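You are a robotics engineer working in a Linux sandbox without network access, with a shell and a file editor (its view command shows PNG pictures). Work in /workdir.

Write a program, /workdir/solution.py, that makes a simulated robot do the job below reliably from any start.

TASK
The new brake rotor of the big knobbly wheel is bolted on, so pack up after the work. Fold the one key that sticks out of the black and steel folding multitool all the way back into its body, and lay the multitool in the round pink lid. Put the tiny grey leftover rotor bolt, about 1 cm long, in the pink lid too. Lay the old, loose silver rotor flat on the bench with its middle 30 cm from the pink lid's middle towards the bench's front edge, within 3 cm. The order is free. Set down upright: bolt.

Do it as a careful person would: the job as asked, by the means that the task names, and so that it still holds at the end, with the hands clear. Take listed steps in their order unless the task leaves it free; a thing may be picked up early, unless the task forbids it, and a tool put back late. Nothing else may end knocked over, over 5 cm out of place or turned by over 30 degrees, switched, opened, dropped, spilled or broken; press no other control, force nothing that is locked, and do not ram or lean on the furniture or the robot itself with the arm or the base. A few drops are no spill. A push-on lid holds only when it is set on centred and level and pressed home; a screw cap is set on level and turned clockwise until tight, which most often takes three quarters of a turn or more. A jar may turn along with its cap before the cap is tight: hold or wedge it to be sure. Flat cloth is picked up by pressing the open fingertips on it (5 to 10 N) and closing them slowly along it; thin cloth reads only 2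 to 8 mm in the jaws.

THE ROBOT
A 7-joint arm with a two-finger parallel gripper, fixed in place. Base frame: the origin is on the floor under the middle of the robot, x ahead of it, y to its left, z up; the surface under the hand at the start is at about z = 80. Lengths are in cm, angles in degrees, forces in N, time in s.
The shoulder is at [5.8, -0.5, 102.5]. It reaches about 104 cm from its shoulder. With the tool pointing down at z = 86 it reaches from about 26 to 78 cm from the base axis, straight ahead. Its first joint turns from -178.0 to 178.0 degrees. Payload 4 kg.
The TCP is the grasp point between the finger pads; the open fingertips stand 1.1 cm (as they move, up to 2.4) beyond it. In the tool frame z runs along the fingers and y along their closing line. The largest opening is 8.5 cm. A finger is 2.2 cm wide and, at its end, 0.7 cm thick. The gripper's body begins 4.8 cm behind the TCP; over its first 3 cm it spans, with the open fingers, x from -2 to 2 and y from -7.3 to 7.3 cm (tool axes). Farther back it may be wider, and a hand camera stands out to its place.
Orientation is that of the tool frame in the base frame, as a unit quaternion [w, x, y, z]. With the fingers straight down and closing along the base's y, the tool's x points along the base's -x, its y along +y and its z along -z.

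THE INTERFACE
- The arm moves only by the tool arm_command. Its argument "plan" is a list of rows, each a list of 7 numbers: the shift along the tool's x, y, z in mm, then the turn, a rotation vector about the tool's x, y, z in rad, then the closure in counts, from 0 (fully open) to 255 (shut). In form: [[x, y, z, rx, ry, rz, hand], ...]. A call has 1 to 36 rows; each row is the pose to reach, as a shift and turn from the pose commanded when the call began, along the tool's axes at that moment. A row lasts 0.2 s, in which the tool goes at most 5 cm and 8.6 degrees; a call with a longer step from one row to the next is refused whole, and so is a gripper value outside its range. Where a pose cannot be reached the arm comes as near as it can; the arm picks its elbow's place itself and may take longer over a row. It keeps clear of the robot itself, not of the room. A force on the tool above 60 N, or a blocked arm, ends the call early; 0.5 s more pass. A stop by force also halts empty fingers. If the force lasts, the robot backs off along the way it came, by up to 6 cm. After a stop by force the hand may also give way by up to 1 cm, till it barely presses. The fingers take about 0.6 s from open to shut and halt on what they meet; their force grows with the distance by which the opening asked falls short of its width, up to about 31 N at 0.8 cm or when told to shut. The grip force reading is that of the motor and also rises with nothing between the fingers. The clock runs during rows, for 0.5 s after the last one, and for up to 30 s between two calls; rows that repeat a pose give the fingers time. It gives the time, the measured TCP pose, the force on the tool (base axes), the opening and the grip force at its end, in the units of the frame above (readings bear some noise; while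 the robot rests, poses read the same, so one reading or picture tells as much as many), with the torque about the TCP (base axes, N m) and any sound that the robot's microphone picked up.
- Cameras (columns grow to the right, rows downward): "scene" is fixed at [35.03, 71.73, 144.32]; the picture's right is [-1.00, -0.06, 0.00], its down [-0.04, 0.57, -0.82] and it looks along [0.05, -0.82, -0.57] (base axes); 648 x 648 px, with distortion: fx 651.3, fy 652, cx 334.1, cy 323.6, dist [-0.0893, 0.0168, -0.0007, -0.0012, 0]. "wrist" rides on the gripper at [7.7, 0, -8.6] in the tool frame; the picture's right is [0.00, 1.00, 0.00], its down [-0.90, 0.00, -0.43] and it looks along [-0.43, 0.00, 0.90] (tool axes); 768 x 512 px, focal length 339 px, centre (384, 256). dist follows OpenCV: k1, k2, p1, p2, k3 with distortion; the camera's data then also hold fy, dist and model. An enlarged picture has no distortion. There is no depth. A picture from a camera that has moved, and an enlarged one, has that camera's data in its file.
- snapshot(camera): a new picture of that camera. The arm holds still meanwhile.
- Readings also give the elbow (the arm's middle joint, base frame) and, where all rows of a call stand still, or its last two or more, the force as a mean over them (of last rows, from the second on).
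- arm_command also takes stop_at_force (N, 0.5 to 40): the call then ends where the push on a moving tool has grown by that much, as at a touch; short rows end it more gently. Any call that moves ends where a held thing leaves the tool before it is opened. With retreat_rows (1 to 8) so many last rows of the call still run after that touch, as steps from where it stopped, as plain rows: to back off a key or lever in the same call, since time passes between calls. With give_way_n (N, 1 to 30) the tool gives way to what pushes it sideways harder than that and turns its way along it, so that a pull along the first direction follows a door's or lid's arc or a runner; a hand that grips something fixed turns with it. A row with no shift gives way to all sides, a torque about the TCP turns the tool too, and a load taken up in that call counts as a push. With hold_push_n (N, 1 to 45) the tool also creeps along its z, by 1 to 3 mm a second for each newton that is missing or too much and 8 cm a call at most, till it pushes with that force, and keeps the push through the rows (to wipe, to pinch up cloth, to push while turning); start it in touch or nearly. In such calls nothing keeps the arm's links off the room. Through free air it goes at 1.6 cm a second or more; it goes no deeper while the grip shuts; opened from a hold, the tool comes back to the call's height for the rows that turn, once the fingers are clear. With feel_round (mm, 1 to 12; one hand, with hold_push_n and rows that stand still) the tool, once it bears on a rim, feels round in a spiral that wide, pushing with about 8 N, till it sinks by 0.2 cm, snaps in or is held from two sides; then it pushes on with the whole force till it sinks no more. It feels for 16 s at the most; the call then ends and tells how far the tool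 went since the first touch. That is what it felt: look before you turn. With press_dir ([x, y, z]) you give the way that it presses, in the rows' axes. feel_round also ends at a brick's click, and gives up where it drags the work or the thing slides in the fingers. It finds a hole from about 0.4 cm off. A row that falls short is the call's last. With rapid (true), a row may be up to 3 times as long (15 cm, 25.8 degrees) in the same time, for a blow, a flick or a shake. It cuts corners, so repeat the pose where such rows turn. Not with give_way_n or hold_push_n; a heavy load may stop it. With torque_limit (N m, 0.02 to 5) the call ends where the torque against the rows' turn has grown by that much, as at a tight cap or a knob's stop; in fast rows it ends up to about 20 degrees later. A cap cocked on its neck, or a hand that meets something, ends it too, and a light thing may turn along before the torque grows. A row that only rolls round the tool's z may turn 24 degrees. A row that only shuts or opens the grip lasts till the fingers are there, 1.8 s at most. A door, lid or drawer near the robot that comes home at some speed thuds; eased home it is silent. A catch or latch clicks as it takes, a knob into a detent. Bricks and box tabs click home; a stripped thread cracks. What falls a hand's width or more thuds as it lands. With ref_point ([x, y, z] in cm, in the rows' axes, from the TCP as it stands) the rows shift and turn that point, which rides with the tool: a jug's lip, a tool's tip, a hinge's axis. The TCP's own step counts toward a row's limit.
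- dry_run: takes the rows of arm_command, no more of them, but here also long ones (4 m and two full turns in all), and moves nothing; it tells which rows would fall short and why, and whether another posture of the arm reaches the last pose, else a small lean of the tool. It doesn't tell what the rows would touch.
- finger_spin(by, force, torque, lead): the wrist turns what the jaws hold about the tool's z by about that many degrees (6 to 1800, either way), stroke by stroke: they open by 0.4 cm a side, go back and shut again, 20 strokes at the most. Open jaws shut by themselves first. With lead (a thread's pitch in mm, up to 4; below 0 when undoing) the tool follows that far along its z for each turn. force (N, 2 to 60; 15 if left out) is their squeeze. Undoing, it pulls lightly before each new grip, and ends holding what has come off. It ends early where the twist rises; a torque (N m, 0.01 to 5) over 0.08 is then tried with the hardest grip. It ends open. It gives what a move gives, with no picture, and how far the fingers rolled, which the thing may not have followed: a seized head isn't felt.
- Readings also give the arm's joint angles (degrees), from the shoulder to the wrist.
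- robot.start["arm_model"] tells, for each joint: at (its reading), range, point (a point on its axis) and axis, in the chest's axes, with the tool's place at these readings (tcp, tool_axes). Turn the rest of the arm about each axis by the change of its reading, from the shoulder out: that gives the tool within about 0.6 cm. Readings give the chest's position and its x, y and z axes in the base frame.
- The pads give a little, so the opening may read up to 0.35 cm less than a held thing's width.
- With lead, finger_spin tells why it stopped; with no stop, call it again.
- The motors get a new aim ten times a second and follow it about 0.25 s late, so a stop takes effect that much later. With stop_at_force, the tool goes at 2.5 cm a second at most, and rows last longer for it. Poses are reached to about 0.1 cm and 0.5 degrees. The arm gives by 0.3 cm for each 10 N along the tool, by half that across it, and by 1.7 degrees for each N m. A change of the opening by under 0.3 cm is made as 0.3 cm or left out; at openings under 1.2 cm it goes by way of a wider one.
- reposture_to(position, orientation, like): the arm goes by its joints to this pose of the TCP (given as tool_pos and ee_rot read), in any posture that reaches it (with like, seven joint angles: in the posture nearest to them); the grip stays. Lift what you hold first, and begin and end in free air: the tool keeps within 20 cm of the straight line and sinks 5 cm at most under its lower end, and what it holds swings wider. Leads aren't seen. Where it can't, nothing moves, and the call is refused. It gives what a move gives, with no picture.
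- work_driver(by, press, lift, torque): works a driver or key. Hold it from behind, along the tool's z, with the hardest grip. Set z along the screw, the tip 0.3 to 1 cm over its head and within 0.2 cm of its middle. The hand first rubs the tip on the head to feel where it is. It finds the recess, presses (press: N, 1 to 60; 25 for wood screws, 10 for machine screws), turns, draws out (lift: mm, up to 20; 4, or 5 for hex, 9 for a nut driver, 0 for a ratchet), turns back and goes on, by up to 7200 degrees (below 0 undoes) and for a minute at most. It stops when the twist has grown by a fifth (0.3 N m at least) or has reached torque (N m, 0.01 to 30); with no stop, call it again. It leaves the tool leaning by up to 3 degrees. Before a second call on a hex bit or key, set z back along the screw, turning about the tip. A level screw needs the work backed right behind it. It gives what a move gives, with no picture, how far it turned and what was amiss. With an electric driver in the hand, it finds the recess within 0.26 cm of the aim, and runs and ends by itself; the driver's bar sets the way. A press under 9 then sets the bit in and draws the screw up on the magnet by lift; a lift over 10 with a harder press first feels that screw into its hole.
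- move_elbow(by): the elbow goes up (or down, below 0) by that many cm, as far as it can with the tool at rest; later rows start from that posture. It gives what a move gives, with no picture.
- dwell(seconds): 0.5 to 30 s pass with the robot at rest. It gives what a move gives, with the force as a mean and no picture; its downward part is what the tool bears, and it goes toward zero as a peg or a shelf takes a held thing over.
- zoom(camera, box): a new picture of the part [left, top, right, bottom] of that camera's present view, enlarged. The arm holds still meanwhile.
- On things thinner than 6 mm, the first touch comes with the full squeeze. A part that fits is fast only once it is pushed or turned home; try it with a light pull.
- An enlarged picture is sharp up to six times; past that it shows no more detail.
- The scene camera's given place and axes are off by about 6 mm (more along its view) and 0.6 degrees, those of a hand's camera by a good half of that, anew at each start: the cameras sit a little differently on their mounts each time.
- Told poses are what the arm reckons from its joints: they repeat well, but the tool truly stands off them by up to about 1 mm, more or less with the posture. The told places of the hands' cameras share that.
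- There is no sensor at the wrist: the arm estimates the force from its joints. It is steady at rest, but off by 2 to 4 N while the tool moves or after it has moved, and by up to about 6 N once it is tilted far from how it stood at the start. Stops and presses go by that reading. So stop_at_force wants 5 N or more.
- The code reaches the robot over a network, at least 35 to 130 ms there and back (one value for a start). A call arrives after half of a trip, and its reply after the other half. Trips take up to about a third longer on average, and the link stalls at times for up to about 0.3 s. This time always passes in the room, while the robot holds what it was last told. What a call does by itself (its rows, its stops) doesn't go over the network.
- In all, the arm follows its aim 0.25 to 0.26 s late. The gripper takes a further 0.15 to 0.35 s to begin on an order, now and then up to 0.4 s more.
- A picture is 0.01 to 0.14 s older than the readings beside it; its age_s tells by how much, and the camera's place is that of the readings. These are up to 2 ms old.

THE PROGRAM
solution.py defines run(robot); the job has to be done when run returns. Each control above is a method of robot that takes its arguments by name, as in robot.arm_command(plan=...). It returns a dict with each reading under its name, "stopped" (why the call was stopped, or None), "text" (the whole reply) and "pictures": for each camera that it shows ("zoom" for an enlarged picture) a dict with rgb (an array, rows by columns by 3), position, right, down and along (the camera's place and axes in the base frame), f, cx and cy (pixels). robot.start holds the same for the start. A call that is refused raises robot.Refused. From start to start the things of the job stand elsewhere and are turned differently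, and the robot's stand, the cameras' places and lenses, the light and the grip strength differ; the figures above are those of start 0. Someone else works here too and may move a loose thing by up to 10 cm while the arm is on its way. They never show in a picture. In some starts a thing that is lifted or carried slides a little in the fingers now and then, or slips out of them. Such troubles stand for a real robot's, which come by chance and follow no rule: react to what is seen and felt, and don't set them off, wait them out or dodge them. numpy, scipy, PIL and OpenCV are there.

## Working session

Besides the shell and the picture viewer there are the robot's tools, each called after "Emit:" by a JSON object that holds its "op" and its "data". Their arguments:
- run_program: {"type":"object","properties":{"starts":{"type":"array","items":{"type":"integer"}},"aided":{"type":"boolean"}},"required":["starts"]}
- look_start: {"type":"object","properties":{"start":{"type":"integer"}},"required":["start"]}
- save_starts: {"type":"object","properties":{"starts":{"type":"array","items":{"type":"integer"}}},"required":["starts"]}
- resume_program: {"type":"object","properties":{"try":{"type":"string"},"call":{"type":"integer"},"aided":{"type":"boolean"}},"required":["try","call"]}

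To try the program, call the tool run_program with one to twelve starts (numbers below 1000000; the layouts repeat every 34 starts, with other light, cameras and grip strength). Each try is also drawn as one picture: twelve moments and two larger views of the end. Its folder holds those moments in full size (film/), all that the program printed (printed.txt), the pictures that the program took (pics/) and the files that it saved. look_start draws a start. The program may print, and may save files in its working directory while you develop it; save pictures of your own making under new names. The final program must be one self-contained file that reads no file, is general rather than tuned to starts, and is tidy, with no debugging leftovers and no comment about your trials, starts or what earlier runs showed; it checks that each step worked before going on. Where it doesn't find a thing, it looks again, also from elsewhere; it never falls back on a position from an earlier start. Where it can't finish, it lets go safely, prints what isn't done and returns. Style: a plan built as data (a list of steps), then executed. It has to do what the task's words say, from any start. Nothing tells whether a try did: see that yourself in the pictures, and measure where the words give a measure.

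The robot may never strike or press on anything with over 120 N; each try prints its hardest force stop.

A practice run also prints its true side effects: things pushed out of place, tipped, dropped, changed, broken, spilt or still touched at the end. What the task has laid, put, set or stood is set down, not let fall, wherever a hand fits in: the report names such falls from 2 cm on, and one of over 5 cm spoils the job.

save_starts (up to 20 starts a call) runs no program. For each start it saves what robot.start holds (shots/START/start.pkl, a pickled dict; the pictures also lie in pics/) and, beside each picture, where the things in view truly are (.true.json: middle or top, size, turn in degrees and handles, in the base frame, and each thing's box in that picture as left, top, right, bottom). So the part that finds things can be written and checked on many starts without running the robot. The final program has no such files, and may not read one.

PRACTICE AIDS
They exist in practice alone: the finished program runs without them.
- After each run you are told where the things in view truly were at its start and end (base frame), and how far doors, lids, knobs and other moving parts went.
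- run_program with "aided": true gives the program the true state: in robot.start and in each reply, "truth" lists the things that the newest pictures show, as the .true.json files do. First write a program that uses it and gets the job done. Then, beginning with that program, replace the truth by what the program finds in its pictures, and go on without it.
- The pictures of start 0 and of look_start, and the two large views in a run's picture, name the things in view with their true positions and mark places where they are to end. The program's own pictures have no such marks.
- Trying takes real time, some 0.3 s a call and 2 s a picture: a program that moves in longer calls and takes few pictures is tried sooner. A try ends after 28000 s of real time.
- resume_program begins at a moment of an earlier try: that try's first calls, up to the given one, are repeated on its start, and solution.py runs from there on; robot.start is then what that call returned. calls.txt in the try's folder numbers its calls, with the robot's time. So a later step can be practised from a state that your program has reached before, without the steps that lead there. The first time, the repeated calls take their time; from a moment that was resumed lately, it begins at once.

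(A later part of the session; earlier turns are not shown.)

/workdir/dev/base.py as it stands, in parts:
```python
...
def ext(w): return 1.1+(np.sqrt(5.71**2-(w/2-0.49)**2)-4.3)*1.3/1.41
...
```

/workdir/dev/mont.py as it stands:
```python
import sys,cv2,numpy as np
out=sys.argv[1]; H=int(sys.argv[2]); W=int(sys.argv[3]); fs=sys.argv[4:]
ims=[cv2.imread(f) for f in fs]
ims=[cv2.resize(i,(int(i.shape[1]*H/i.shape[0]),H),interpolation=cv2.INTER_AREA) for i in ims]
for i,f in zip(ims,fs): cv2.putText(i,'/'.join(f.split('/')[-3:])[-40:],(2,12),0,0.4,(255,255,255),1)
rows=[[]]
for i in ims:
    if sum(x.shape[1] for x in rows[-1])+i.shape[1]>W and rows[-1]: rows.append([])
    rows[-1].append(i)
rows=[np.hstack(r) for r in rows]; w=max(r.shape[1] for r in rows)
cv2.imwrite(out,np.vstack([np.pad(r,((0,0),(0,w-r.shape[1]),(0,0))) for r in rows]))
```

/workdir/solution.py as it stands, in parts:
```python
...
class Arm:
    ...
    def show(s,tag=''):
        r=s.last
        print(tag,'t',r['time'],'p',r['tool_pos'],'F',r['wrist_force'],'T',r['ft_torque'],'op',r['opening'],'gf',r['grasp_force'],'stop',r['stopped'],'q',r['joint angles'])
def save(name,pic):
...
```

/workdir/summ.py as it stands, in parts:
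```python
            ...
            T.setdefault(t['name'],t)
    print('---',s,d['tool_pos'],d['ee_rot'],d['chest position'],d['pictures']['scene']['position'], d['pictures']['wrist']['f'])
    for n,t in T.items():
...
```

```bash
cd /workdir && cat runs/011_start16/printed.txt | cut -c1-170 | head -12
```

```text
L20 touch -0.09 p [28.46, 63.6, 81.69] F [-1.5, -0.5, 6.2] op 7.49 gf 1.1  | ([31.8, 60.1, 80.1], -45.0, 0) 
  pre p [28.46, 63.68, 81.89] F [0.8, 0.4, 6.6] op 6.66 gf 1.7  | ([31.8, 60.1, 80.1], -45.0, 0) 
  grip p [28.39, 63.72, 82.03] F [-1.4, -1.5, 8.7] op 6.27 gf 22.7  | ([31.7, 60.2, 80.1], -45.0, 0) 
  lift p [28.41, 63.56, 82.32] F [0.8, 0.9, 1.4] op 5.31 gf 1.6 stopped in row 4: the held thing left th | ([32.2, 59.9, 80.1], -45.0, 0) 
  carry p [40.86, 35.49, 82.41] F [-1.4, -1.8, 1.0] op 5.57 gf 0.0  | ([32.8, 58.7, 80.1], -42.0, 0) 
  down p [40.9, 35.48, 82.21] F [-0.2, -1.5, 0.8] op 5.57 gf 0.2 stopped in row 6: the force on the tool  | ([32.8, 58.7, 80.1], -42.0, 0) 
  up p [40.92, 35.5, 85.23] F [-0.2, -0.5, 1.2] op 7.49 gf 0.1  | ([32.8, 58.7, 80.1], -42.0, 0) 
L12 touch -0.12 p [29.64, 62.34, 81.57] F [0.5, -0.7, 3.1] op 7.49 gf 0.8 stopped in row 17: the force on the tool | ([32.8, 58.7, 80.1], -42.0, 0) 
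  pre p [29.65, 62.35, 81.82] F [2.5, -1.1, 2.7] op 6.69 gf 0.7  | ([32.8, 58.7, 80.1], -42.0, 0) 
  grip p [29.63, 62.32, 81.93] F [0.8, 0.0, 4.7] op 6.34 gf 23.4  | ([32.8, 58.6, 80.1], -42.0, 0) 
  lift p [29.72, 62.28, 83.28] F [-0.7, -0.3, -1.5] op 6.34 gf 23.1  | ([32.9, 58.6, 81.4], -42.0, 0) 
  carry p [28.72, 63.7, 83.15] F [1.1, -1.2, -1.2] op 6.34 gf 23.3  | ([31.9, 60.0, 81.3], -42.0, 0) 
```

```bash
cd /workdir
python3 - <<'E'
import json,pickle,numpy as np
for s in range(34):
    d=pickle.load(open(f'shots/{s}/start.pkl','rb')); T={}
    for c in ('scene','wrist'):
        for t in json.load(open(f'shots/{s}/pics/000_{c}.true.json'))['things']: T.setdefault(t['name'],t)
    lid=np.array(T['pink lid']['top'][:2]); a=np.radians(T['pink lid']['yaw']+90); u=np.array([np.cos(a),np.sin(a)]); v=np.array([-u[1],u[0]])
    f=lambda p: '(%5.1f,%5.1f)'%((np.array(p[:2])-lid)@u+45.6,(np.array(p[:2])-lid)@v)
    p=d['tool_pos']; rad=np.degrees(np.arctan2(p[1],p[0]-5.8))
    print(s,'base',f([0,0]),'tcp',f(p),'mt',f(T['folding multitool']['centre']),'bolt',f(T['spare bolt']['centre']) if 'spare bolt' in T else '?','rad %.0f'%rad,[int(x) for x in d['joint angles']])
E
```

```text
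0 base (-31.0, 32.8) tcp ( 21.2, 42.0) mt (  4.7, 31.3) bolt ? rad 11 [-19, 33, -51, 83, 25, 76, 146]
1 base (-31.0, 27.8) tcp ( 20.5, 10.5) mt ( 27.9, -5.9) bolt (  5.2,  4.3) rad 29 [13, 28, -26, 76, 12, 78, 140]
2 base (-36.0, 27.7) tcp (  9.9, 30.1) mt ( 22.3, 32.2) bolt ( 10.1,  0.6) rad 54 [52, 15, -1, 84, 0, 79, 125]
3 base (-36.0, 27.7) tcp (  3.2,  3.7) mt ( 23.4, 29.4) bolt ( 12.5, 11.2) rad 15 [-29, 24, -68, 83, 23, 87, 141]
4 base (-36.0, 27.7) tcp ( -2.6, -3.8) mt ( 18.3, 15.4) bolt (  7.5,  1.1) rad 2 [-46, 38, -91, 84, 38, 95, 138]
5 base (-31.0, 27.8) tcp ( 12.8, 42.0) mt ( 12.2,  7.7) bolt ( 15.3, -0.5) rad 70 [69, 17, 0, 79, 0, 82, 109]
6 base (-31.0, 27.8) tcp ( 21.8, 14.8) mt ( 10.6, 35.0) bolt ( 14.9, 20.1) rad 35 [26, 27, -13, 76, 6, 77, 140]
7 base (-26.0, 27.8) tcp ( 27.2, 31.3) mt ( 27.5, 10.3) bolt ( 21.5, 16.8) rad 4 [-31, 38, -67, 78, 34, 86, 146]
8 base (-26.0, 27.8) tcp ( -3.1,-11.2) mt ( 22.5,  6.9) bolt (  7.6, -6.8) rad -66 [-50, 15, 23, 79, -6, 85, -107]
9 base (-36.0, 27.7) tcp ( 13.8,  9.8) mt ( 12.6,  9.6) bolt ( 13.6, -0.8) rad 28 [10, 26, -28, 79, 12, 77, 140]
10 base (-31.0, 27.8) tcp ( 16.1, 33.8) mt ( 28.8, 26.5) bolt ( 24.5,  3.3) rad 58 [58, 19, 0, 87, 0, 73, 121]
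11 base (-31.0, 27.8) tcp (  2.9, -3.4) mt ( 16.3, 24.3) bolt ( 13.8, -2.4) rad 3 [128, -41, 87, 96, 41, 87, 134]
12 base (-36.0, 32.8) tcp ( 12.2, 44.6) mt ( 16.1,  5.0) bolt ( 19.1, 20.9) rad 65 [63, 23, -1, 82, 0, 74, 114]
13 base (-31.0, 32.7) tcp ( 13.8, 43.3) mt ( 22.3, 13.1) bolt ( 13.0, 18.7) rad 65 [67, 16, 4, 78, -1, 85, 116]
14 base (-31.0, 27.8) tcp ( 10.5, 47.5) mt ( 24.6,  2.9) bolt ( 12.0, 13.5) rad 78 [73, 19, -5, 83, 1, 77, 100]
15 base (-26.0, 27.8) tcp ( 15.6, 38.0) mt (  5.7,  1.7) bolt ( 19.7, -9.3) rad 16 [-37, 24, -79, 86, 23, 89, 138]
16 base (-31.0, 27.8) tcp ( 15.3, 21.7) mt ( 11.0, 23.5) bolt ( 11.2,-12.2) rad 42 [36, 15, -7, 81, 2, 83, 135]
17 base (-31.0, 27.8) tcp ( -2.0, -7.9) mt ( 26.6, 28.2) bolt (  9.7,  7.4) rad -7 [120, -45, 79, 92, 44, 95, 140]
18 base (-36.0, 22.8) tcp (  5.2,  3.9) mt (  7.6,  0.1) bolt ( 27.0,  6.9) rad 23 [-12, 19, -48, 92, 15, 74, 141]
19 base (-36.0, 27.7) tcp ( -1.0, -2.1) mt ( 13.4, -3.0) bolt ( 14.5,  6.5) rad 5 [-43, 37, -91, 83, 38, 95, 136]
20 base (-31.0, 22.8) tcp ( 12.8, 20.2) mt ( 23.4, 24.7) bolt ( 22.5,-13.6) rad 47 [47, 11, 0, 87, 0, 81, 132]
21 base (-26.0, 27.8) tcp ( 20.0, 28.1) mt (  9.3, -1.9) bolt ( 20.3,-10.5) rad 0 [-48, 38, -91, 84, 38, 95, 140]
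22 base (-31.1, 22.8) tcp ( 12.4, 37.9) mt (  1.8, 18.5) bolt (  7.6,  4.2) rad 71 [70, 17, -1, 81, 0, 81, 108]
23 base (-26.0, 22.8) tcp (  9.1, -6.9) mt (  8.8,  1.0) bolt ( 24.5, -0.3) rad -45 [-44, 17, 1, 94, 0, 68, -133]
24 base (-31.1, 22.8) tcp (  7.2, 48.2) mt (  6.9, 20.0) bolt ( 15.9,-12.4) rad 86 [83, 20, -3, 84, 1, 75, 92]
25 base (-31.0, 27.8) tcp ( 10.3, 49.5) mt ( 10.6, 19.2) bolt ( 16.3,-12.2) rad 80 [80, 19, 1, 79, 0, 80, 100]
26 base (-36.0, 27.7) tcp ( -0.5, -1.5) mt ( 17.5, 14.1) bolt ( 28.9,  7.8) rad 6 [-36, 22, -62, 86, 20, 82, 153]
27 base (-36.0, 32.8) tcp (  9.1, 23.9) mt ( 12.3, -2.6) bolt ( 10.0,  6.2) rad 38 [25, 14, -16, 81, 4, 85, 137]
28 base (-26.0, 32.8) tcp ( 16.6, 50.0) mt ( 18.5, 25.8) bolt ( 11.8,-13.1) rad 25 [1, 15, -31, 85, 8, 81, 146]
29 base (-31.1, 32.8) tcp (  4.1, -1.1) mt (  3.2, 24.3) bolt ( 21.8, -8.2) rad 1 [-43, 45, -89, 88, 45, 90, 135]
30 base (-31.0, 27.8) tcp ( 14.2, 36.4) mt ( 12.6,  6.1) bolt ( 13.6, -1.1) rad 62 [59, 16, -4, 82, 1, 81, 116]
31 base (-31.0, 27.8) tcp ( 10.9,  4.5) mt (  3.2, 21.4) bolt (  6.9, -7.4) rad 18 [-15, 25, -48, 92, 19, 70, 142]
32 base (-31.0, 27.8) tcp (  0.4,-16.6) mt (  6.1, 22.5) bolt ( 20.8, -4.7) rad -11 [14, 29, 41, 82, -19, 76, -152]
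33 base (-31.0, 27.8) tcp ( 13.6, -3.3) mt (  6.3, 21.2) bolt ( 13.0,  7.3) rad 11 [-16, 33, -47, 78, 24, 78, 148]
```

```bash
cd /workdir && df -h . | tail -1 && cat > dev/p1_motion.py <<'E'
"""Pack up after a rotor change: fold the multitool, put it and the spare bolt into the pink lid,
and lay the old rotor 30 cm in front of the lid.  Lengths are in cm, angles in degrees."""

from collections import namedtuple

import cv2
import numpy as np
from scipy.optimize import least_squares
from scipy.spatial.transform import Rotation

UP = np.array([0.0, 0.0, 1.0])
BENCH_Z = 80.0

# The hand.
FULL_OPEN = 8.5
HALF_PAD = 1.1
CAMERA_IN_TOOL = np.array([7.7, 0.0, -8.6])
WRIST_TO_TCP = 31.0
WRIST_REACH = 70.0
EASY_TWIST = -15.0      # heading, from the arm's own direction, that the last joint still likes


class Trouble(Exception):
    """A step did not go as planned; it may be tried again."""


# ---------------------------------------------------------------- geometry

def way(angle):
    """The level unit vector at this compass angle."""
    return np.array([np.cos(np.radians(angle)), np.sin(np.radians(angle)), 0.0])


def bearing(vector):
    return float(np.degrees(np.arctan2(vector[1], vector[0])))


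def wrap(angle, lowest=-180.0, period=360.0):
    return (angle - lowest) % period + lowest


def at_height(point, height):
    """The point straight over or under this one, so high above the bench."""
    return np.array([point[0], point[1], BENCH_Z + height])


def gap(a, b):
    """The level distance between two points."""
    return float(np.hypot(a[0] - b[0], a[1] - b[1]))


def turn_about(axis, angle):
    return Rotation.from_rotvec(np.asarray(axis) * np.radians(angle)).as_matrix()


def hand_axes(heading, lean=0.0):
    """Tool axes with a level closing line; the camera looks, and the fingers lean, along the heading."""
    y = way(heading + 90)
    z = turn_about(y, -lean) @ -UP
    return np.column_stack([np.cross(y, z), y, z])


def tip_reach(opening):
    """How far the fingertips stand beyond the TCP; they swing out on links as they close."""
    return 1.1 + 0.92 * (np.sqrt(5.71 ** 2 - (opening / 2 - 0.49) ** 2) - 4.3)


def tcp_for_corner(point, axes, opening):
    """Where the TCP is when the point lies between the lowest corners of the leaning pads."""
    low_side = -np.sign(axes[2, 0])
    return point - axes @ [low_side * HALF_PAD, 0.0, tip_reach(opening)]


# ---------------------------------------------------------------- the arm

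class Arm:
    """Straight, guarded and checked moves on top of arm_command."""

    def __init__(self, robot):
        self.robot = robot
        self.counts = 0
        self.holding = False
        self.shoulder = np.add(robot.start["chest position"], robot.start["arm_model"]["point"][1])
        self.note(robot.start)

    def note(self, reply):
        w, x, y, z = reply["ee_rot"]
        self.pos = np.array(reply["tool_pos"], float)
        self.axes = Rotation.from_quat([x, y, z, w]).as_matrix()
        self.opening = reply["opening"]
        self.squeeze = reply["grasp_force"]
        self.joints = reply["joint angles"]
        return reply["stopped"]

    @property
    def heading(self):
        return bearing(self.axes[:, 1]) - 90

    @property
    def lean(self):
        return float(np.degrees(np.arctan2(self.axes[:, 2] @ way(self.heading), -self.axes[2, 2])))

    def outward(self, point):
        return bearing(point - self.shoulder)

    def easy_heading(self, point):
        return self.outward(point) + EASY_TWIST

    def either_way(self, point, heading):
        """This heading or its opposite, whichever the last joint reaches more easily."""
        return wrap(heading, self.outward(point) - 185, 180)

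    def reaches(self, pos, axes):
        return np.linalg.norm(pos - WRIST_TO_TCP * axes[:, 2] - self.shoulder) < WRIST_REACH

    def send(self, poses, counts=None, **options):
        """One call through these poses; returns why it was stopped, if it was."""
        counts = counts or [self.counts] * len(poses)
        plan = [[*map(float, self.axes.T @ (pos - self.pos) * 10),
                 *map(float, Rotation.from_matrix(self.axes.T @ axes).as_rotvec()), int(count)]
                for (pos, axes), count in zip(poses, counts)]
        return self.note(self.robot.arm_command(plan=plan, **options))

    def follow(self, poses, **options):
        """Runs through the poses; a lost load or a stop raises Trouble."""
        for first in range(0, len(poses), 36):
            part = poses[first:first + 36]
            stopped = self.send(part, **options)
            if self.holding and (self.squeeze < 4 or "held thing" in (stopped or "")):
                self.holding = False
                raise Trouble("it slipped out of the fingers")
            miss = np.linalg.norm(self.pos - part[-1][0])
            twist = np.degrees(Rotation.from_matrix(self.axes.T @ part[-1][1]).magnitude())
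            if miss > 0.8 or twist > 3:
                raise Trouble(f"the hand fell short by {miss:.1f} cm ({stopped or 'out of reach'})")

    def line(self, pos, axes, step):
        turn = Rotation.from_matrix(self.axes.T @ axes).as_rotvec()
        rows = int(max(np.linalg.norm(pos - self.pos) / step, np.degrees(np.linalg.norm(turn)) / 7)) + 1
        return [(self.pos + (pos - self.pos) * share, self.axes @ Rotation.from_rotvec(turn * share).as_matrix())
                for share in np.arange(1, rows + 1) / rows]

    def move(self, pos, axes=None, step=3.0, **options):
        self.follow(self.line(pos, self.axes if axes is None else axes, step), **options)

    def rise(self, by, step=1.5):
        self.move(self.pos + by * UP, step=step)

    def travel(self, pos, heading, lean=0.0, step=4.0):
        """Goes round the shoulder and turns the hand the way that its last joint allows."""
        def polar(point, facing, leaning):
            twist = wrap(facing - self.outward(point), -320)
            return np.array([gap(point, self.shoulder), self.outward(point), point[2], twist, leaning])

        start, end = polar(self.pos, self.heading, self.lean), polar(pos, heading, lean)
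        change = end - start
        length = np.linalg.norm([change[0], np.radians(change[1]) * max(start[0], end[0]), change[2]])
        rows = int(max(length / step, np.hypot(change[1] + change[3], change[4]) / 7)) + 1
        poses = []
        for share in np.arange(1, rows + 1) / rows:
            radius, angle, z, twist, leaning = start + change * share
            poses.append((at_height(self.shoulder + radius * way(angle), z - BENCH_Z),
                          hand_axes(angle + twist, leaning)))
        self.follow(poses)

    def settle(self, pos, axes, within=0.05):
        """Works off what joint friction has left of the way to a pose."""
        for _ in range(4):
            if np.linalg.norm(self.pos - pos) < within:
                break
            self.move(pos, axes)

    def grip(self, opening, rows=1):
        """Drives the jaws to an opening, more gently the more rows it is given."""
        target = int(np.clip(round(255 * (1 - opening / FULL_OPEN)), 0, 255))
        counts = [round(count) for count in np.linspace(self.counts, target, rows + 1)[1:]] + [target]
        self.counts = target
        self.send([(self.pos, self.axes)] * len(counts), counts)

    def stand_up(self):
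        """Takes a high, elbow-up posture with the last joint well inside its range."""
        self.move(at_height(self.pos, 31))
        angle = self.outward(self.pos)
        x, y, z, w = Rotation.from_matrix(hand_axes(angle - 90)).as_quat()
        self.note(self.robot.reposture_to(
            position=list(map(float, at_height(self.shoulder + 42 * way(angle), 31))),
            orientation=list(map(float, (w, x, y, z))), like=[angle, 15, 0, 80, 0, 85, 90]))

E
cat > dev/harness.py <<'E'

# ---- dev harness
import json as _json, time as _time
class Spy:
    def __init__(s,robot):
        s._r=robot; s.start=robot.start; s.Refused=robot.Refused; s.log=[]; s.tag=''; s.T={}; s.t=0
        s._upd(robot.start)
    def _upd(s,r):
        for t in r.get('truth') or []: s.T[t['name']]=t
        s.t=r.get('time',s.t)
    def __getattr__(s,n):
        f=getattr(s._r,n)
        def g(**k):
            r=f(**k); s._upd(r)
            if n in('snapshot','zoom'):
                s.log.append(dict(kind=n,tag=s.tag,args=k,t=s.t,truth={n:t for n,t in s.T.items() if n in ('star key','folding multitool','pink lid','spare bolt','slotted brake rotor','front bench boards')}))
                _json.dump(s.log,open('log.json','w'))
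            elif 'tool_pos' in r: s.last=r
            return r
        return g
E
cat > dev/c1.py <<'E'
def view_pose(target,heading,tilt,dist):
    ax=hand_axes(heading,tilt-11); cam=target-dist*hand_axes(heading,tilt)[:,2]
    return cam-ax@CAMERA_IN_TOOL,heading,tilt-11
def proj(pic,P):
    d=np.asarray(P,float)-pic['position']; return np.array([pic['f']*(d@pic['right'])/(d@pic['along'])+pic['cx'],pic['f']*(d@pic['down'])/(d@pic['along'])+pic['cy']])
def run(robot):
    robot=Spy(robot); a=Arm(robot); T=robot.T
    def snap(tag):
        robot.tag=tag; return robot.snapshot(camera='wrist')['pictures']['wrist']
    def zoom(tag,pic,P,half):
        robot.tag=tag; u,v=proj(pic,P); u=np.clip(u,half*1.5,768-half*1.5); v=np.clip(v,half,512-half)
        robot.zoom(camera='wrist',box=[int(u-half*1.5),int(v-half),int(u+half*1.5),int(v+half)])
    try: a.stand_up()
    except robot.Refused as e: print('refused',e)
    print(a.joints); snap('first')
    n=T['pink lid']['yaw']+90
    for az in (42,10,-22):
        a.travel(at_height(a.shoulder+45*way(n+az),32),n+az-90); pic=snap('survey')
        if 'spare bolt' in T:
            u,v=proj(pic,T['spare bolt']['centre'])
            if 0<u<768 and 0<v<290: zoom('boltfar',pic,T['spare bolt']['centre'],43)
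    spot=at_height(a.shoulder+48*way(n-10),0)
    for tw,tilt in ((-15,40),(-15,11),(-105,11),(-195,11)):
        a.travel(*view_pose(spot,a.outward(spot)+tw,tilt,24)); snap('calib')
    m=np.array(T['folding multitool']['centre']); yaw=T['folding multitool']['yaw']
    a.travel(*view_pose(m,a.either_way(m,yaw),11,21)); pic=snap('mt'); zoom('mtzoom',pic,m,130)
    b=np.array(T['spare bolt']['centre'])
    a.travel(*view_pose(b,a.easy_heading(b),36,20)); pic=snap('bolt'); zoom('boltzoom',pic,b,43)
    l=np.array(T['pink lid']['top'])
    a.travel(*view_pose(l,a.easy_heading(l),36,32)); pic=snap('lid')
    r=np.array(T['slotted brake rotor']['centre'])
    a.travel(*view_pose(r,a.easy_heading(r),28,28)); pic=snap('rotor')
    print(a.joints)
E
cat dev/p1_motion.py dev/harness.py dev/c1.py > solution.py
```

```text
/dev/vda        252G  1.6G   80G   2% /
```

Emit:
{"op": "run_program", "data": {"starts": [11,8,22,33], "aided": true}}

```text
start 11: the program ran to its end; ended at 41 s after 28 calls; force stops 0; side effects: none; picture: runs/012_start11/film.png
truly, at the start (base frame, cm): star key middle [39.5, 33.5, 81.4], turned to 152.0 degrees (shut 0.0, open 180.0); folding multitool middle [35.9, 30.9, 80.7], turned 25.0 degrees; pink lid top [73.8, 34.5, 80.2], turned -45.0 degrees; spare bolt middle [53.0, 10.3, 80.5], turned -71.0 degrees; slotted brake rotor middle [32.6, 59.2, 80.1], turned -39.0 degrees; front bench boards top [28.3, 35.4, 80.0], turned -45.0 degrees; three millimetre key middle [38.2, 30.5, 80.7], turned to -0.0 degrees (shut 0.0, open 180.0); four millimetre key middle [34.8, 29.5, 80.7], turned to -0.0 degrees (shut 0.0, open 180.0); cross-head key middle [37.6, 31.4, 80.7], turned to -0.0 degrees (shut 0.0, open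 180.0); five millimetre key middle [34.6, 30.6, 80.7], turned to -0.0 degrees (shut 0.0, open 180.0)
truly, at the end (base frame, cm): pink lid top [73.8, 34.5, 80.2], turned -45.0 degrees; spare bolt middle [53.0, 10.3, 80.5], turned -71.0 degrees; slotted brake rotor middle [32.6, 59.2, 80.1], turned -39.0 degrees; front bench boards top [28.3, 35.4, 80.0], turned -45.0 degrees; rotor bolt middle [58.0, 66.5, 115.4], turned -43.0 degrees; rotor bolt middle [57.6, 67.6, 117.3], turned -43.0 degrees; wavy brake rotor middle [59.1, 66.0, 117.3], turned -43.0 degrees; rotor bolt middle [58.8, 67.1, 119.1], turned -43.0 degrees; rotor bolt middle [60.4, 65.6, 119.0], turned -43.0 degrees; mountain bike wheel middle [61.0, 68.0, 116.5], turned -43.0 degrees; mountain bike axle middle [62.1, 69.2, 116.0], turned to -0.0 degrees (shut 0.0, open 360.0); wheel cassette middle [65.0, 72.2, 114.9], turned to 0.0 degrees (shut 0.0, open 360.0)
truly, parts that move: star key turns from 0 (shut) to 180 (open) degrees: 152 at the start, 152 to 152 on the way, 152 at the end; three millimetre key turns from 0 (shut) to 180 (open) degrees: -0 at the start, -0 to -0 on the way, -0 at the end; four millimetre key turns from 0 (shut) to 180 (open) degrees: -0 at the start, -0 to -0 on the way, -0 at the end; cross-head key turns from 0 (shut) to 180 (open) degrees: -0 at the start, -0 to -0 on the way, -0 at the end; five millimetre key turns from 0 (shut) to 180 (open) degrees: -0 at the start, -0 to -0 on the way, -0 at the end; thinnest hex key turns from 0 (shut) to 180 (open) degrees: -0 at the start, -0 to -0 on the way, -0 at the end; pliers handle turns from 0 (shut) to 32 (open) degrees: 0 at the start, 0 to 0 on the way, 0 at the end; inner race turns from 0 (shut) to 360 (open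) degrees: 0 at the start, 0 to 0 on the way, 0 at the end
[4.9, 15.1, 3.2, 77.0, -0.9, 87.9, 90.7]
[49.2, 38.2, -37.5, 72.9, 33.8, 62.6, 140.8]

start 8: the program ran to its end; ended at 48 s after 27 calls; force stops 0; side effects: none; picture: runs/012_start8/film.png
truly, at the start (base frame, cm): star key middle [46.0, -24.6, 81.4], turned to 152.0 degrees (shut 0.0, open 180.0); folding multitool middle [48.5, -20.9, 80.7], turned -135.0 degrees; pink lid top [71.6, -27.8, 80.2], turned -90.0 degrees; spare bolt middle [33.6, -34.6, 80.5], turned -26.0 degrees; slotted brake rotor middle [58.4, 21.0, 80.1], turned 23.0 degrees; front bench boards top [40.0, 5.0, 80.0], turned -90.0 degrees; cross-head key middle [47.1, -22.0, 80.7], turned to -0.0 degrees (shut 0.0, open 180.0); five millimetre key middle [49.6, -20.2, 80.7], turned to -0.0 degrees (shut 0.0, open 180.0); four millimetre key middle [49.0, -19.2, 80.7], turned to -0.0 degrees (shut 0.0, open 180.0); thinnest hex key middle [51.0, -20.3, 80.7], turned to -0.0 degrees (shut 0.0, open 180.0)
truly, at the end (base frame, cm): pink lid top [71.6, -27.8, 80.2], turned -90.0 degrees; spare bolt middle [33.6, -34.6, 80.5], turned -26.0 degrees; slotted brake rotor middle [58.4, 21.0, 80.1], turned 23.0 degrees; front bench boards top [40.0, 5.0, 80.0], turned -90.0 degrees; rotor bolt middle [83.0, 6.0, 115.4], turned -88.0 degrees; rotor bolt middle [83.1, 3.8, 115.3], turned -88.0 degrees; wavy brake rotor middle [83.4, 4.9, 117.3], turned -88.0 degrees; mountain bike wheel middle [86.3, 4.9, 116.5], turned -88.0 degrees; mountain bike axle middle [87.9, 5.0, 116.0], turned to -0.0 degrees (shut 0.0, open 360.0)
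truly, parts that move: star key turns from 0 (shut) to 180 (open) degrees: 152 at the start, 152 to 152 on the way, 152 at the end; cross-head key turns from 0 (shut) to 180 (open) degrees: -0 at the start, -0 to -0 on the way, -0 at the end; five millimetre key turns from 0 (shut) to 180 (open) degrees: -0 at the start, -0 to -0 on the way, -0 at the end; four millimetre key turns from 0 (shut) to 180 (open) degrees: -0 at the start, -0 to -0 on the way, -0 at the end; thinnest hex key turns from 0 (shut) to 180 (open) degrees: -0 at the start, -0 to -0 on the way, -0 at the end; mountain bike axle turns from 0 (shut) to 360 (open) degrees: -0 at the start, -0 to -0 on the way, -0 at the end; three millimetre key turns from 0 (shut) to 180 (open) degrees: -0 at the start, -0 to -0 on the way, -0 at the end; pliers handle turns from 0 (shut) to 32 (open) degrees: 0 at the start, 0 to 0 on the way, 0 at the end
[-68.4, 15.0, -2.2, 77.2, 0.6, 88.0, 90.4]
[-4.3, 29.9, -46.8, 91.2, 36.3, 56.4, 134.0]

start 22: the program ran to its end; ended at 34 s after 28 calls; force stops 0; side effects: none; picture: runs/012_start22/film.png
truly, at the start (base frame, cm): star key middle [26.9, 24.6, 81.4], turned to 152.0 degrees (shut 0.0, open 180.0); folding multitool middle [26.2, 20.2, 80.7], turned 70.0 degrees; pink lid top [70.3, 38.1, 80.2], turned -45.0 degrees; spare bolt middle [40.4, 14.2, 80.5], turned -92.0 degrees; slotted brake rotor middle [28.3, 63.7, 80.1], turned -45.0 degrees; front bench boards top [24.7, 38.9, 80.0], turned -45.0 degrees; cross-head key middle [27.1, 21.7, 80.7], turned to -0.0 degrees (shut 0.0, open 180.0); three millimetre key middle [28.1, 21.5, 80.7], turned to -0.0 degrees (shut 0.0, open 180.0); five millimetre key middle [25.5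, 19.1, 80.7], turned to -0.0 degrees (shut 0.0, open 180.0); thinnest hex key middle [24.2, 18.6, 80.7], turned to -0.0 degrees (shut 0.0, open 180.0); four millimetre key middle [26.5, 18.4, 80.7], turned to -0.0 degrees (shut 0.0, open 180.0)
truly, at the end (base frame, cm): star key middle [26.9, 24.6, 81.4], turned to 152.0 degrees (shut 0.0, open 180.0); folding multitool middle [26.2, 20.2, 80.7], turned 70.0 degrees; pink lid top [70.3, 38.1, 80.2], turned -45.0 degrees; spare bolt middle [40.4, 14.2, 80.5], turned -92.0 degrees; slotted brake rotor middle [28.3, 63.7, 80.1], turned -45.0 degrees; front bench boards top [24.7, 38.9, 80.0], turned -45.0 degrees; mountain bike wheel middle [57.5, 71.6, 116.5], turned -43.0 degrees; cross-head key middle [27.1, 21.7, 80.7], turned to -0.0 degrees (shut 0.0, open 180.0)
truly, parts that move: star key turns from 0 (shut) to 180 (open) degrees: 152 at the start, 152 to 152 on the way, 152 at the end; cross-head key turns from 0 (shut) to 180 (open) degrees: -0 at the start, -0 to -0 on the way, -0 at the end; three millimetre key turns from 0 (shut) to 180 (open) degrees: -0 at the start, -0 to -0 on the way, -0 at the end; five millimetre key turns from 0 (shut) to 180 (open) degrees: -0 at the start, -0 to -0 on the way, -0 at the end; thinnest hex key turns from 0 (shut) to 180 (open) degrees: -0 at the start, -0 to -0 on the way, -0 at the end; four millimetre key turns from 0 (shut) to 180 (open) degrees: -0 at the start, -0 to -0 on the way, -0 at the end; pliers handle turns from 0 (shut) to 32 (open) degrees: 0 at the start, 0 to 0 on the way, 0 at the end; inner race turns from 0 (shut) to 360 (open) degrees: 0 at the start, 0 to 0 on the way, 0 at the end
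[71.0, 14.5, 0.1, 77.7, -0.1, 87.7, 91.1]
[70.4, 37.1, -7.2, 67.8, 12.3, 59.3, 155.6]

start 33: the program ran to its end; ended at 37 s after 28 calls; force stops 0; side effects: none; picture: runs/012_start33/film.png
truly, at the start (base frame, cm): star key middle [35.5, 21.2, 81.4], turned to 152.0 degrees (shut 0.0, open 180.0); folding multitool middle [31.0, 21.7, 80.7], turned -17.0 degrees; pink lid top [73.8, 34.5, 80.2], turned -45.0 degrees; spare bolt middle [45.6, 16.6, 80.5], turned 3.0 degrees; slotted brake rotor middle [30.3, 60.6, 80.1], turned -39.0 degrees; front bench boards top [28.3, 35.4, 80.0], turned -45.0 degrees; three millimetre key middle [32.5, 19.9, 80.7], turned to -0.0 degrees (shut 0.0, open 180.0); cross-head key middle [32.6, 21.0, 80.7], turned to -0.0 degrees (shut 0.0, open 180.0); five millimetre key middle [29.9, 22.3, 80.7], turned to -0.0 degrees (shut 0.0, open 180.0); four millimetre key middle [29.3, 21.4, 80.7], turned to -0.0 degrees (shut 0.0, open 180.0); thinnest hex key middle [29.4, 23.6, 80.7], turned to -0.0 degrees (shut 0.0, open 180.0); pink rag middle [85.9, 5.5, 81.4], its own corners [[75.5, 16.2, 80.3], [91.5, -3.0, 80.3], [94.7, -6.0, 80.6], [89.3, 18.2, 80.5]], 38% lying open; pink tub lid middle [73.8, 34.5, 80.6], turned -45.0 degrees; combination pliers middle [86.1, 28.6, 80.5], turned -128.0 degrees; pliers handle middle [87.1, 27.1, 80.5], turned to 0.0 degrees (shut 0.0, open 32.0)
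truly, at the end (base frame, cm): star key middle [35.5, 21.2, 81.4], turned to 152.0 degrees (shut 0.0, open 180.0); folding multitool middle [31.0, 21.7, 80.7], turned -17.0 degrees; pink lid top [73.8, 34.5, 80.2], turned -45.0 degrees; spare bolt middle [45.6, 16.6, 80.5], turned 3.0 degrees; slotted brake rotor middle [30.3, 60.6, 80.1], turned -39.0 degrees; front bench boards top [28.3, 35.4, 80.0], turned -45.0 degrees; wavy brake rotor middle [59.1, 66.0, 117.3], turned -43.0 degrees; thinnest hex key middle [29.4, 23.6, 80.7], turned to -0.0 degrees (shut 0.0, open 180.0); mountain bike wheel middle [61.0, 68.1, 116.5], turned -43.0 degrees; five millimetre key middle [29.9, 22.3, 80.7], turned to -0.0 degrees (shut 0.0, open 180.0); four millimetre key middle [29.3, 21.4, 80.7], turned to -0.0 degrees (shut 0.0, open 180.0); cross-head key middle [32.6, 21.0, 80.7], turned to -0.0 degrees (shut 0.0, open 180.0); three millimetre key middle [32.5, 19.9, 80.7], turned to -0.0 degrees (shut 0.0, open 180.0)
truly, parts that move: star key turns from 0 (shut) to 180 (open) degrees: 152 at the start, 152 to 152 on the way, 152 at the end; three millimetre key turns from 0 (shut) to 180 (open) degrees: -0 at the start, -0 to -0 on the way, -0 at the end; cross-head key turns from 0 (shut) to 180 (open) degrees: -0 at the start, -0 to -0 on the way, -0 at the end; five millimetre key turns from 0 (shut) to 180 (open) degrees: -0 at the start, -0 to -0 on the way, -0 at the end; four millimetre key turns from 0 (shut) to 180 (open) degrees: -0 at the start, -0 to -0 on the way, -0 at the end; thinnest hex key turns from 0 (shut) to 180 (open) degrees: -0 at the start, -0 to -0 on the way, -0 at the end; pliers handle turns from 0 (shut) to 32 (open) degrees: 0 at the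 start, 0 to 0 on the way, 0 at the end; inner race turns from 0 (shut) to 360 (open) degrees: 0 at the start, 0 to 0 on the way, 0 at the end
[9.8, 14.3, -1.5, 78.1, 0.2, 87.6, 90.7]
[54.6, 37.8, -32.0, 72.1, 30.5, 61.5, 142.7]
```

```bash
cd /workdir; ls runs; ls runs/*start22 runs/*start22/pics | head -30
```

```text
003_start1
004_start9
005_start9
006_start9
007_start31
008_start16
009_start16
010_start16
011_start16
012_start11
012_start22
012_start33
012_start8
runs/012_start22:
calls.txt
film
film.png
log.json
pics
printed.txt
solution.py

runs/012_start22/pics:
000_scene.json
000_scene.png
000_wrist.json
000_wrist.png
003_wrist.json
003_wrist.png
005_wrist.json
005_wrist.png
008_wrist.json
008_wrist.png
010_wrist.json
010_wrist.png
011_zoom.json
011_zoom.png
014_wrist.json
014_wrist.png
016_wrist.json
016_wrist.png
019_wrist.json
019_wrist.png
```

```bash
cd /workdir; ls; ls dev runs | head -80; cat dev/p1_motion.py
```

```text
dev
pics
runs
shots
solution.py
start0
summ.py
dev:
base.py
c1.py
e1.py
e2.py
e3.py
e4.py
e5.py
e6.py
e7.py
e8.py
e9.py
harness.py
mont.py
p1_motion.py

runs:
003_start1
004_start9
005_start9
006_start9
007_start31
008_start16
009_start16
010_start16
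011_start16
012_start11
012_start22
012_start33
012_start8
"""Pack up after a rotor change: fold the multitool, put it and the spare bolt into the pink lid,
and lay the old rotor 30 cm in front of the lid.  Lengths are in cm, angles in degrees."""

from collections import namedtuple

import cv2
import numpy as np
from scipy.optimize import least_squares
from scipy.spatial.transform import Rotation

UP = np.array([0.0, 0.0, 1.0])
BENCH_Z = 80.0

# The hand.
FULL_OPEN = 8.5
HALF_PAD = 1.1
CAMERA_IN_TOOL = np.array([7.7, 0.0, -8.6])
WRIST_TO_TCP = 31.0
WRIST_REACH = 70.0
EASY_TWIST = -15.0      # heading, from the arm's own direction, that the last joint still likes


class Trouble(Exception):
    """A step did not go as planned; it may be tried again."""


# ---------------------------------------------------------------- geometry

def way(angle):
    """The level unit vector at this compass angle."""
    return np.array([np.cos(np.radians(angle)), np.sin(np.radians(angle)), 0.0])


def bearing(vector):
    return float(np.degrees(np.arctan2(vector[1], vector[0])))


def wrap(angle, lowest=-180.0, period=360.0):
    return (angle - lowest) % period + lowest


def at_height(point, height):
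    """The point straight over or under this one, so high above the bench."""
    return np.array([point[0], point[1], BENCH_Z + height])


def gap(a, b):
    """The level distance between two points."""
    return float(np.hypot(a[0] - b[0], a[1] - b[1]))


def turn_about(axis, angle):
    return Rotation.from_rotvec(np.asarray(axis) * np.radians(angle)).as_matrix()


def hand_axes(heading, lean=0.0):
    """Tool axes with a level closing line; the camera looks, and the fingers lean, along the heading."""
    y = way(heading + 90)
    z = turn_about(y, -lean) @ -UP
    return np.column_stack([np.cross(y, z), y, z])


def tip_reach(opening):
    """How far the fingertips stand beyond the TCP; they swing out on links as they close."""
    return 1.1 + 0.92 * (np.sqrt(5.71 ** 2 - (opening / 2 - 0.49) ** 2) - 4.3)


def tcp_for_corner(point, axes, opening):
    """Where the TCP is when the point lies between the lowest corners of the leaning pads."""
    low_side = -np.sign(axes[2, 0])
    return point - axes @ [low_side * HALF_PAD, 0.0, tip_reach(opening)]


# ---------------------------------------------------------------- the arm

class Arm:
    """Straight, guarded and checked moves on top of arm_command."""

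    def __init__(self, robot):
        self.robot = robot
        self.counts = 0
        self.holding = False
        self.shoulder = np.add(robot.start["chest position"], robot.start["arm_model"]["point"][1])
        self.note(robot.start)

    def note(self, reply):
        w, x, y, z = reply["ee_rot"]
        self.pos = np.array(reply["tool_pos"], float)
        self.axes = Rotation.from_quat([x, y, z, w]).as_matrix()
        self.opening = reply["opening"]
        self.squeeze = reply["grasp_force"]
        self.joints = reply["joint angles"]
        return reply["stopped"]

    @property
    def heading(self):
        return bearing(self.axes[:, 1]) - 90

    @property
    def lean(self):
        return float(np.degrees(np.arctan2(self.axes[:, 2] @ way(self.heading), -self.axes[2, 2])))

    def outward(self, point):
        return bearing(point - self.shoulder)

    def easy_heading(self, point):
        return self.outward(point) + EASY_TWIST

    def either_way(self, point, heading):
        """This heading or its opposite, whichever the last joint reaches more easily."""
        return wrap(heading, self.outward(point) - 185, 180)

    def reaches(self, pos, axes):
        return np.linalg.norm(pos - WRIST_TO_TCP * axes[:, 2] - self.shoulder) < WRIST_REACH

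    def send(self, poses, counts=None, **options):
        """One call through these poses; returns why it was stopped, if it was."""
        counts = counts or [self.counts] * len(poses)
        plan = [[*map(float, self.axes.T @ (pos - self.pos) * 10),
                 *map(float, Rotation.from_matrix(self.axes.T @ axes).as_rotvec()), int(count)]
                for (pos, axes), count in zip(poses, counts)]
        return self.note(self.robot.arm_command(plan=plan, **options))

    def follow(self, poses, **options):
        """Runs through the poses; a lost load or a stop raises Trouble."""
        for first in range(0, len(poses), 36):
            part = poses[first:first + 36]
            stopped = self.send(part, **options)
            if self.holding and (self.squeeze < 4 or "held thing" in (stopped or "")):
                self.holding = False
                raise Trouble("it slipped out of the fingers")
            miss = np.linalg.norm(self.pos - part[-1][0])
            twist = np.degrees(Rotation.from_matrix(self.axes.T @ part[-1][1]).magnitude())
            if miss > 0.8 or twist > 3:
                raise Trouble(f"the hand fell short by {miss:.1f} cm ({stopped or 'out of reach'})")

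    def line(self, pos, axes, step):
        turn = Rotation.from_matrix(self.axes.T @ axes).as_rotvec()
        rows = int(max(np.linalg.norm(pos - self.pos) / step, np.degrees(np.linalg.norm(turn)) / 7)) + 1
        return [(self.pos + (pos - self.pos) * share, self.axes @ Rotation.from_rotvec(turn * share).as_matrix())
                for share in np.arange(1, rows + 1) / rows]

    def move(self, pos, axes=None, step=3.0, **options):
        self.follow(self.line(pos, self.axes if axes is None else axes, step), **options)

    def rise(self, by, step=1.5):
        self.move(self.pos + by * UP, step=step)

    def travel(self, pos, heading, lean=0.0, step=4.0):
        """Goes round the shoulder and turns the hand the way that its last joint allows."""
        def polar(point, facing, leaning):
            twist = wrap(facing - self.outward(point), -320)
            return np.array([gap(point, self.shoulder), self.outward(point), point[2], twist, leaning])

        start, end = polar(self.pos, self.heading, self.lean), polar(pos, heading, lean)
        change = end - start
        length = np.linalg.norm([change[0], np.radians(change[1]) * max(start[0], end[0]), change[2]])
        rows = int(max(length / step, np.hypot(change[1] + change[3], change[4]) / 7)) + 1
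        poses = []
        for share in np.arange(1, rows + 1) / rows:
            radius, angle, z, twist, leaning = start + change * share
            poses.append((at_height(self.shoulder + radius * way(angle), z - BENCH_Z),
                          hand_axes(angle + twist, leaning)))
        self.follow(poses)

    def settle(self, pos, axes, within=0.05):
        """Works off what joint friction has left of the way to a pose."""
        for _ in range(4):
            if np.linalg.norm(self.pos - pos) < within:
                break
            self.move(pos, axes)

    def grip(self, opening, rows=1):
        """Drives the jaws to an opening, more gently the more rows it is given."""
        target = int(np.clip(round(255 * (1 - opening / FULL_OPEN)), 0, 255))
        counts = [round(count) for count in np.linspace(self.counts, target, rows + 1)[1:]] + [target]
        self.counts = target
        self.send([(self.pos, self.axes)] * len(counts), counts)

    def stand_up(self):
        """Takes a high, elbow-up posture with the last joint well inside its range."""
        self.move(at_height(self.pos, 31))
        angle = self.outward(self.pos)
        x, y, z, w = Rotation.from_matrix(hand_axes(angle - 90)).as_quat()
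        self.note(self.robot.reposture_to(
            position=list(map(float, at_height(self.shoulder + 42 * way(angle), 31))),
            orientation=list(map(float, (w, x, y, z))), like=[angle, 15, 0, 80, 0, 85, 90]))
```

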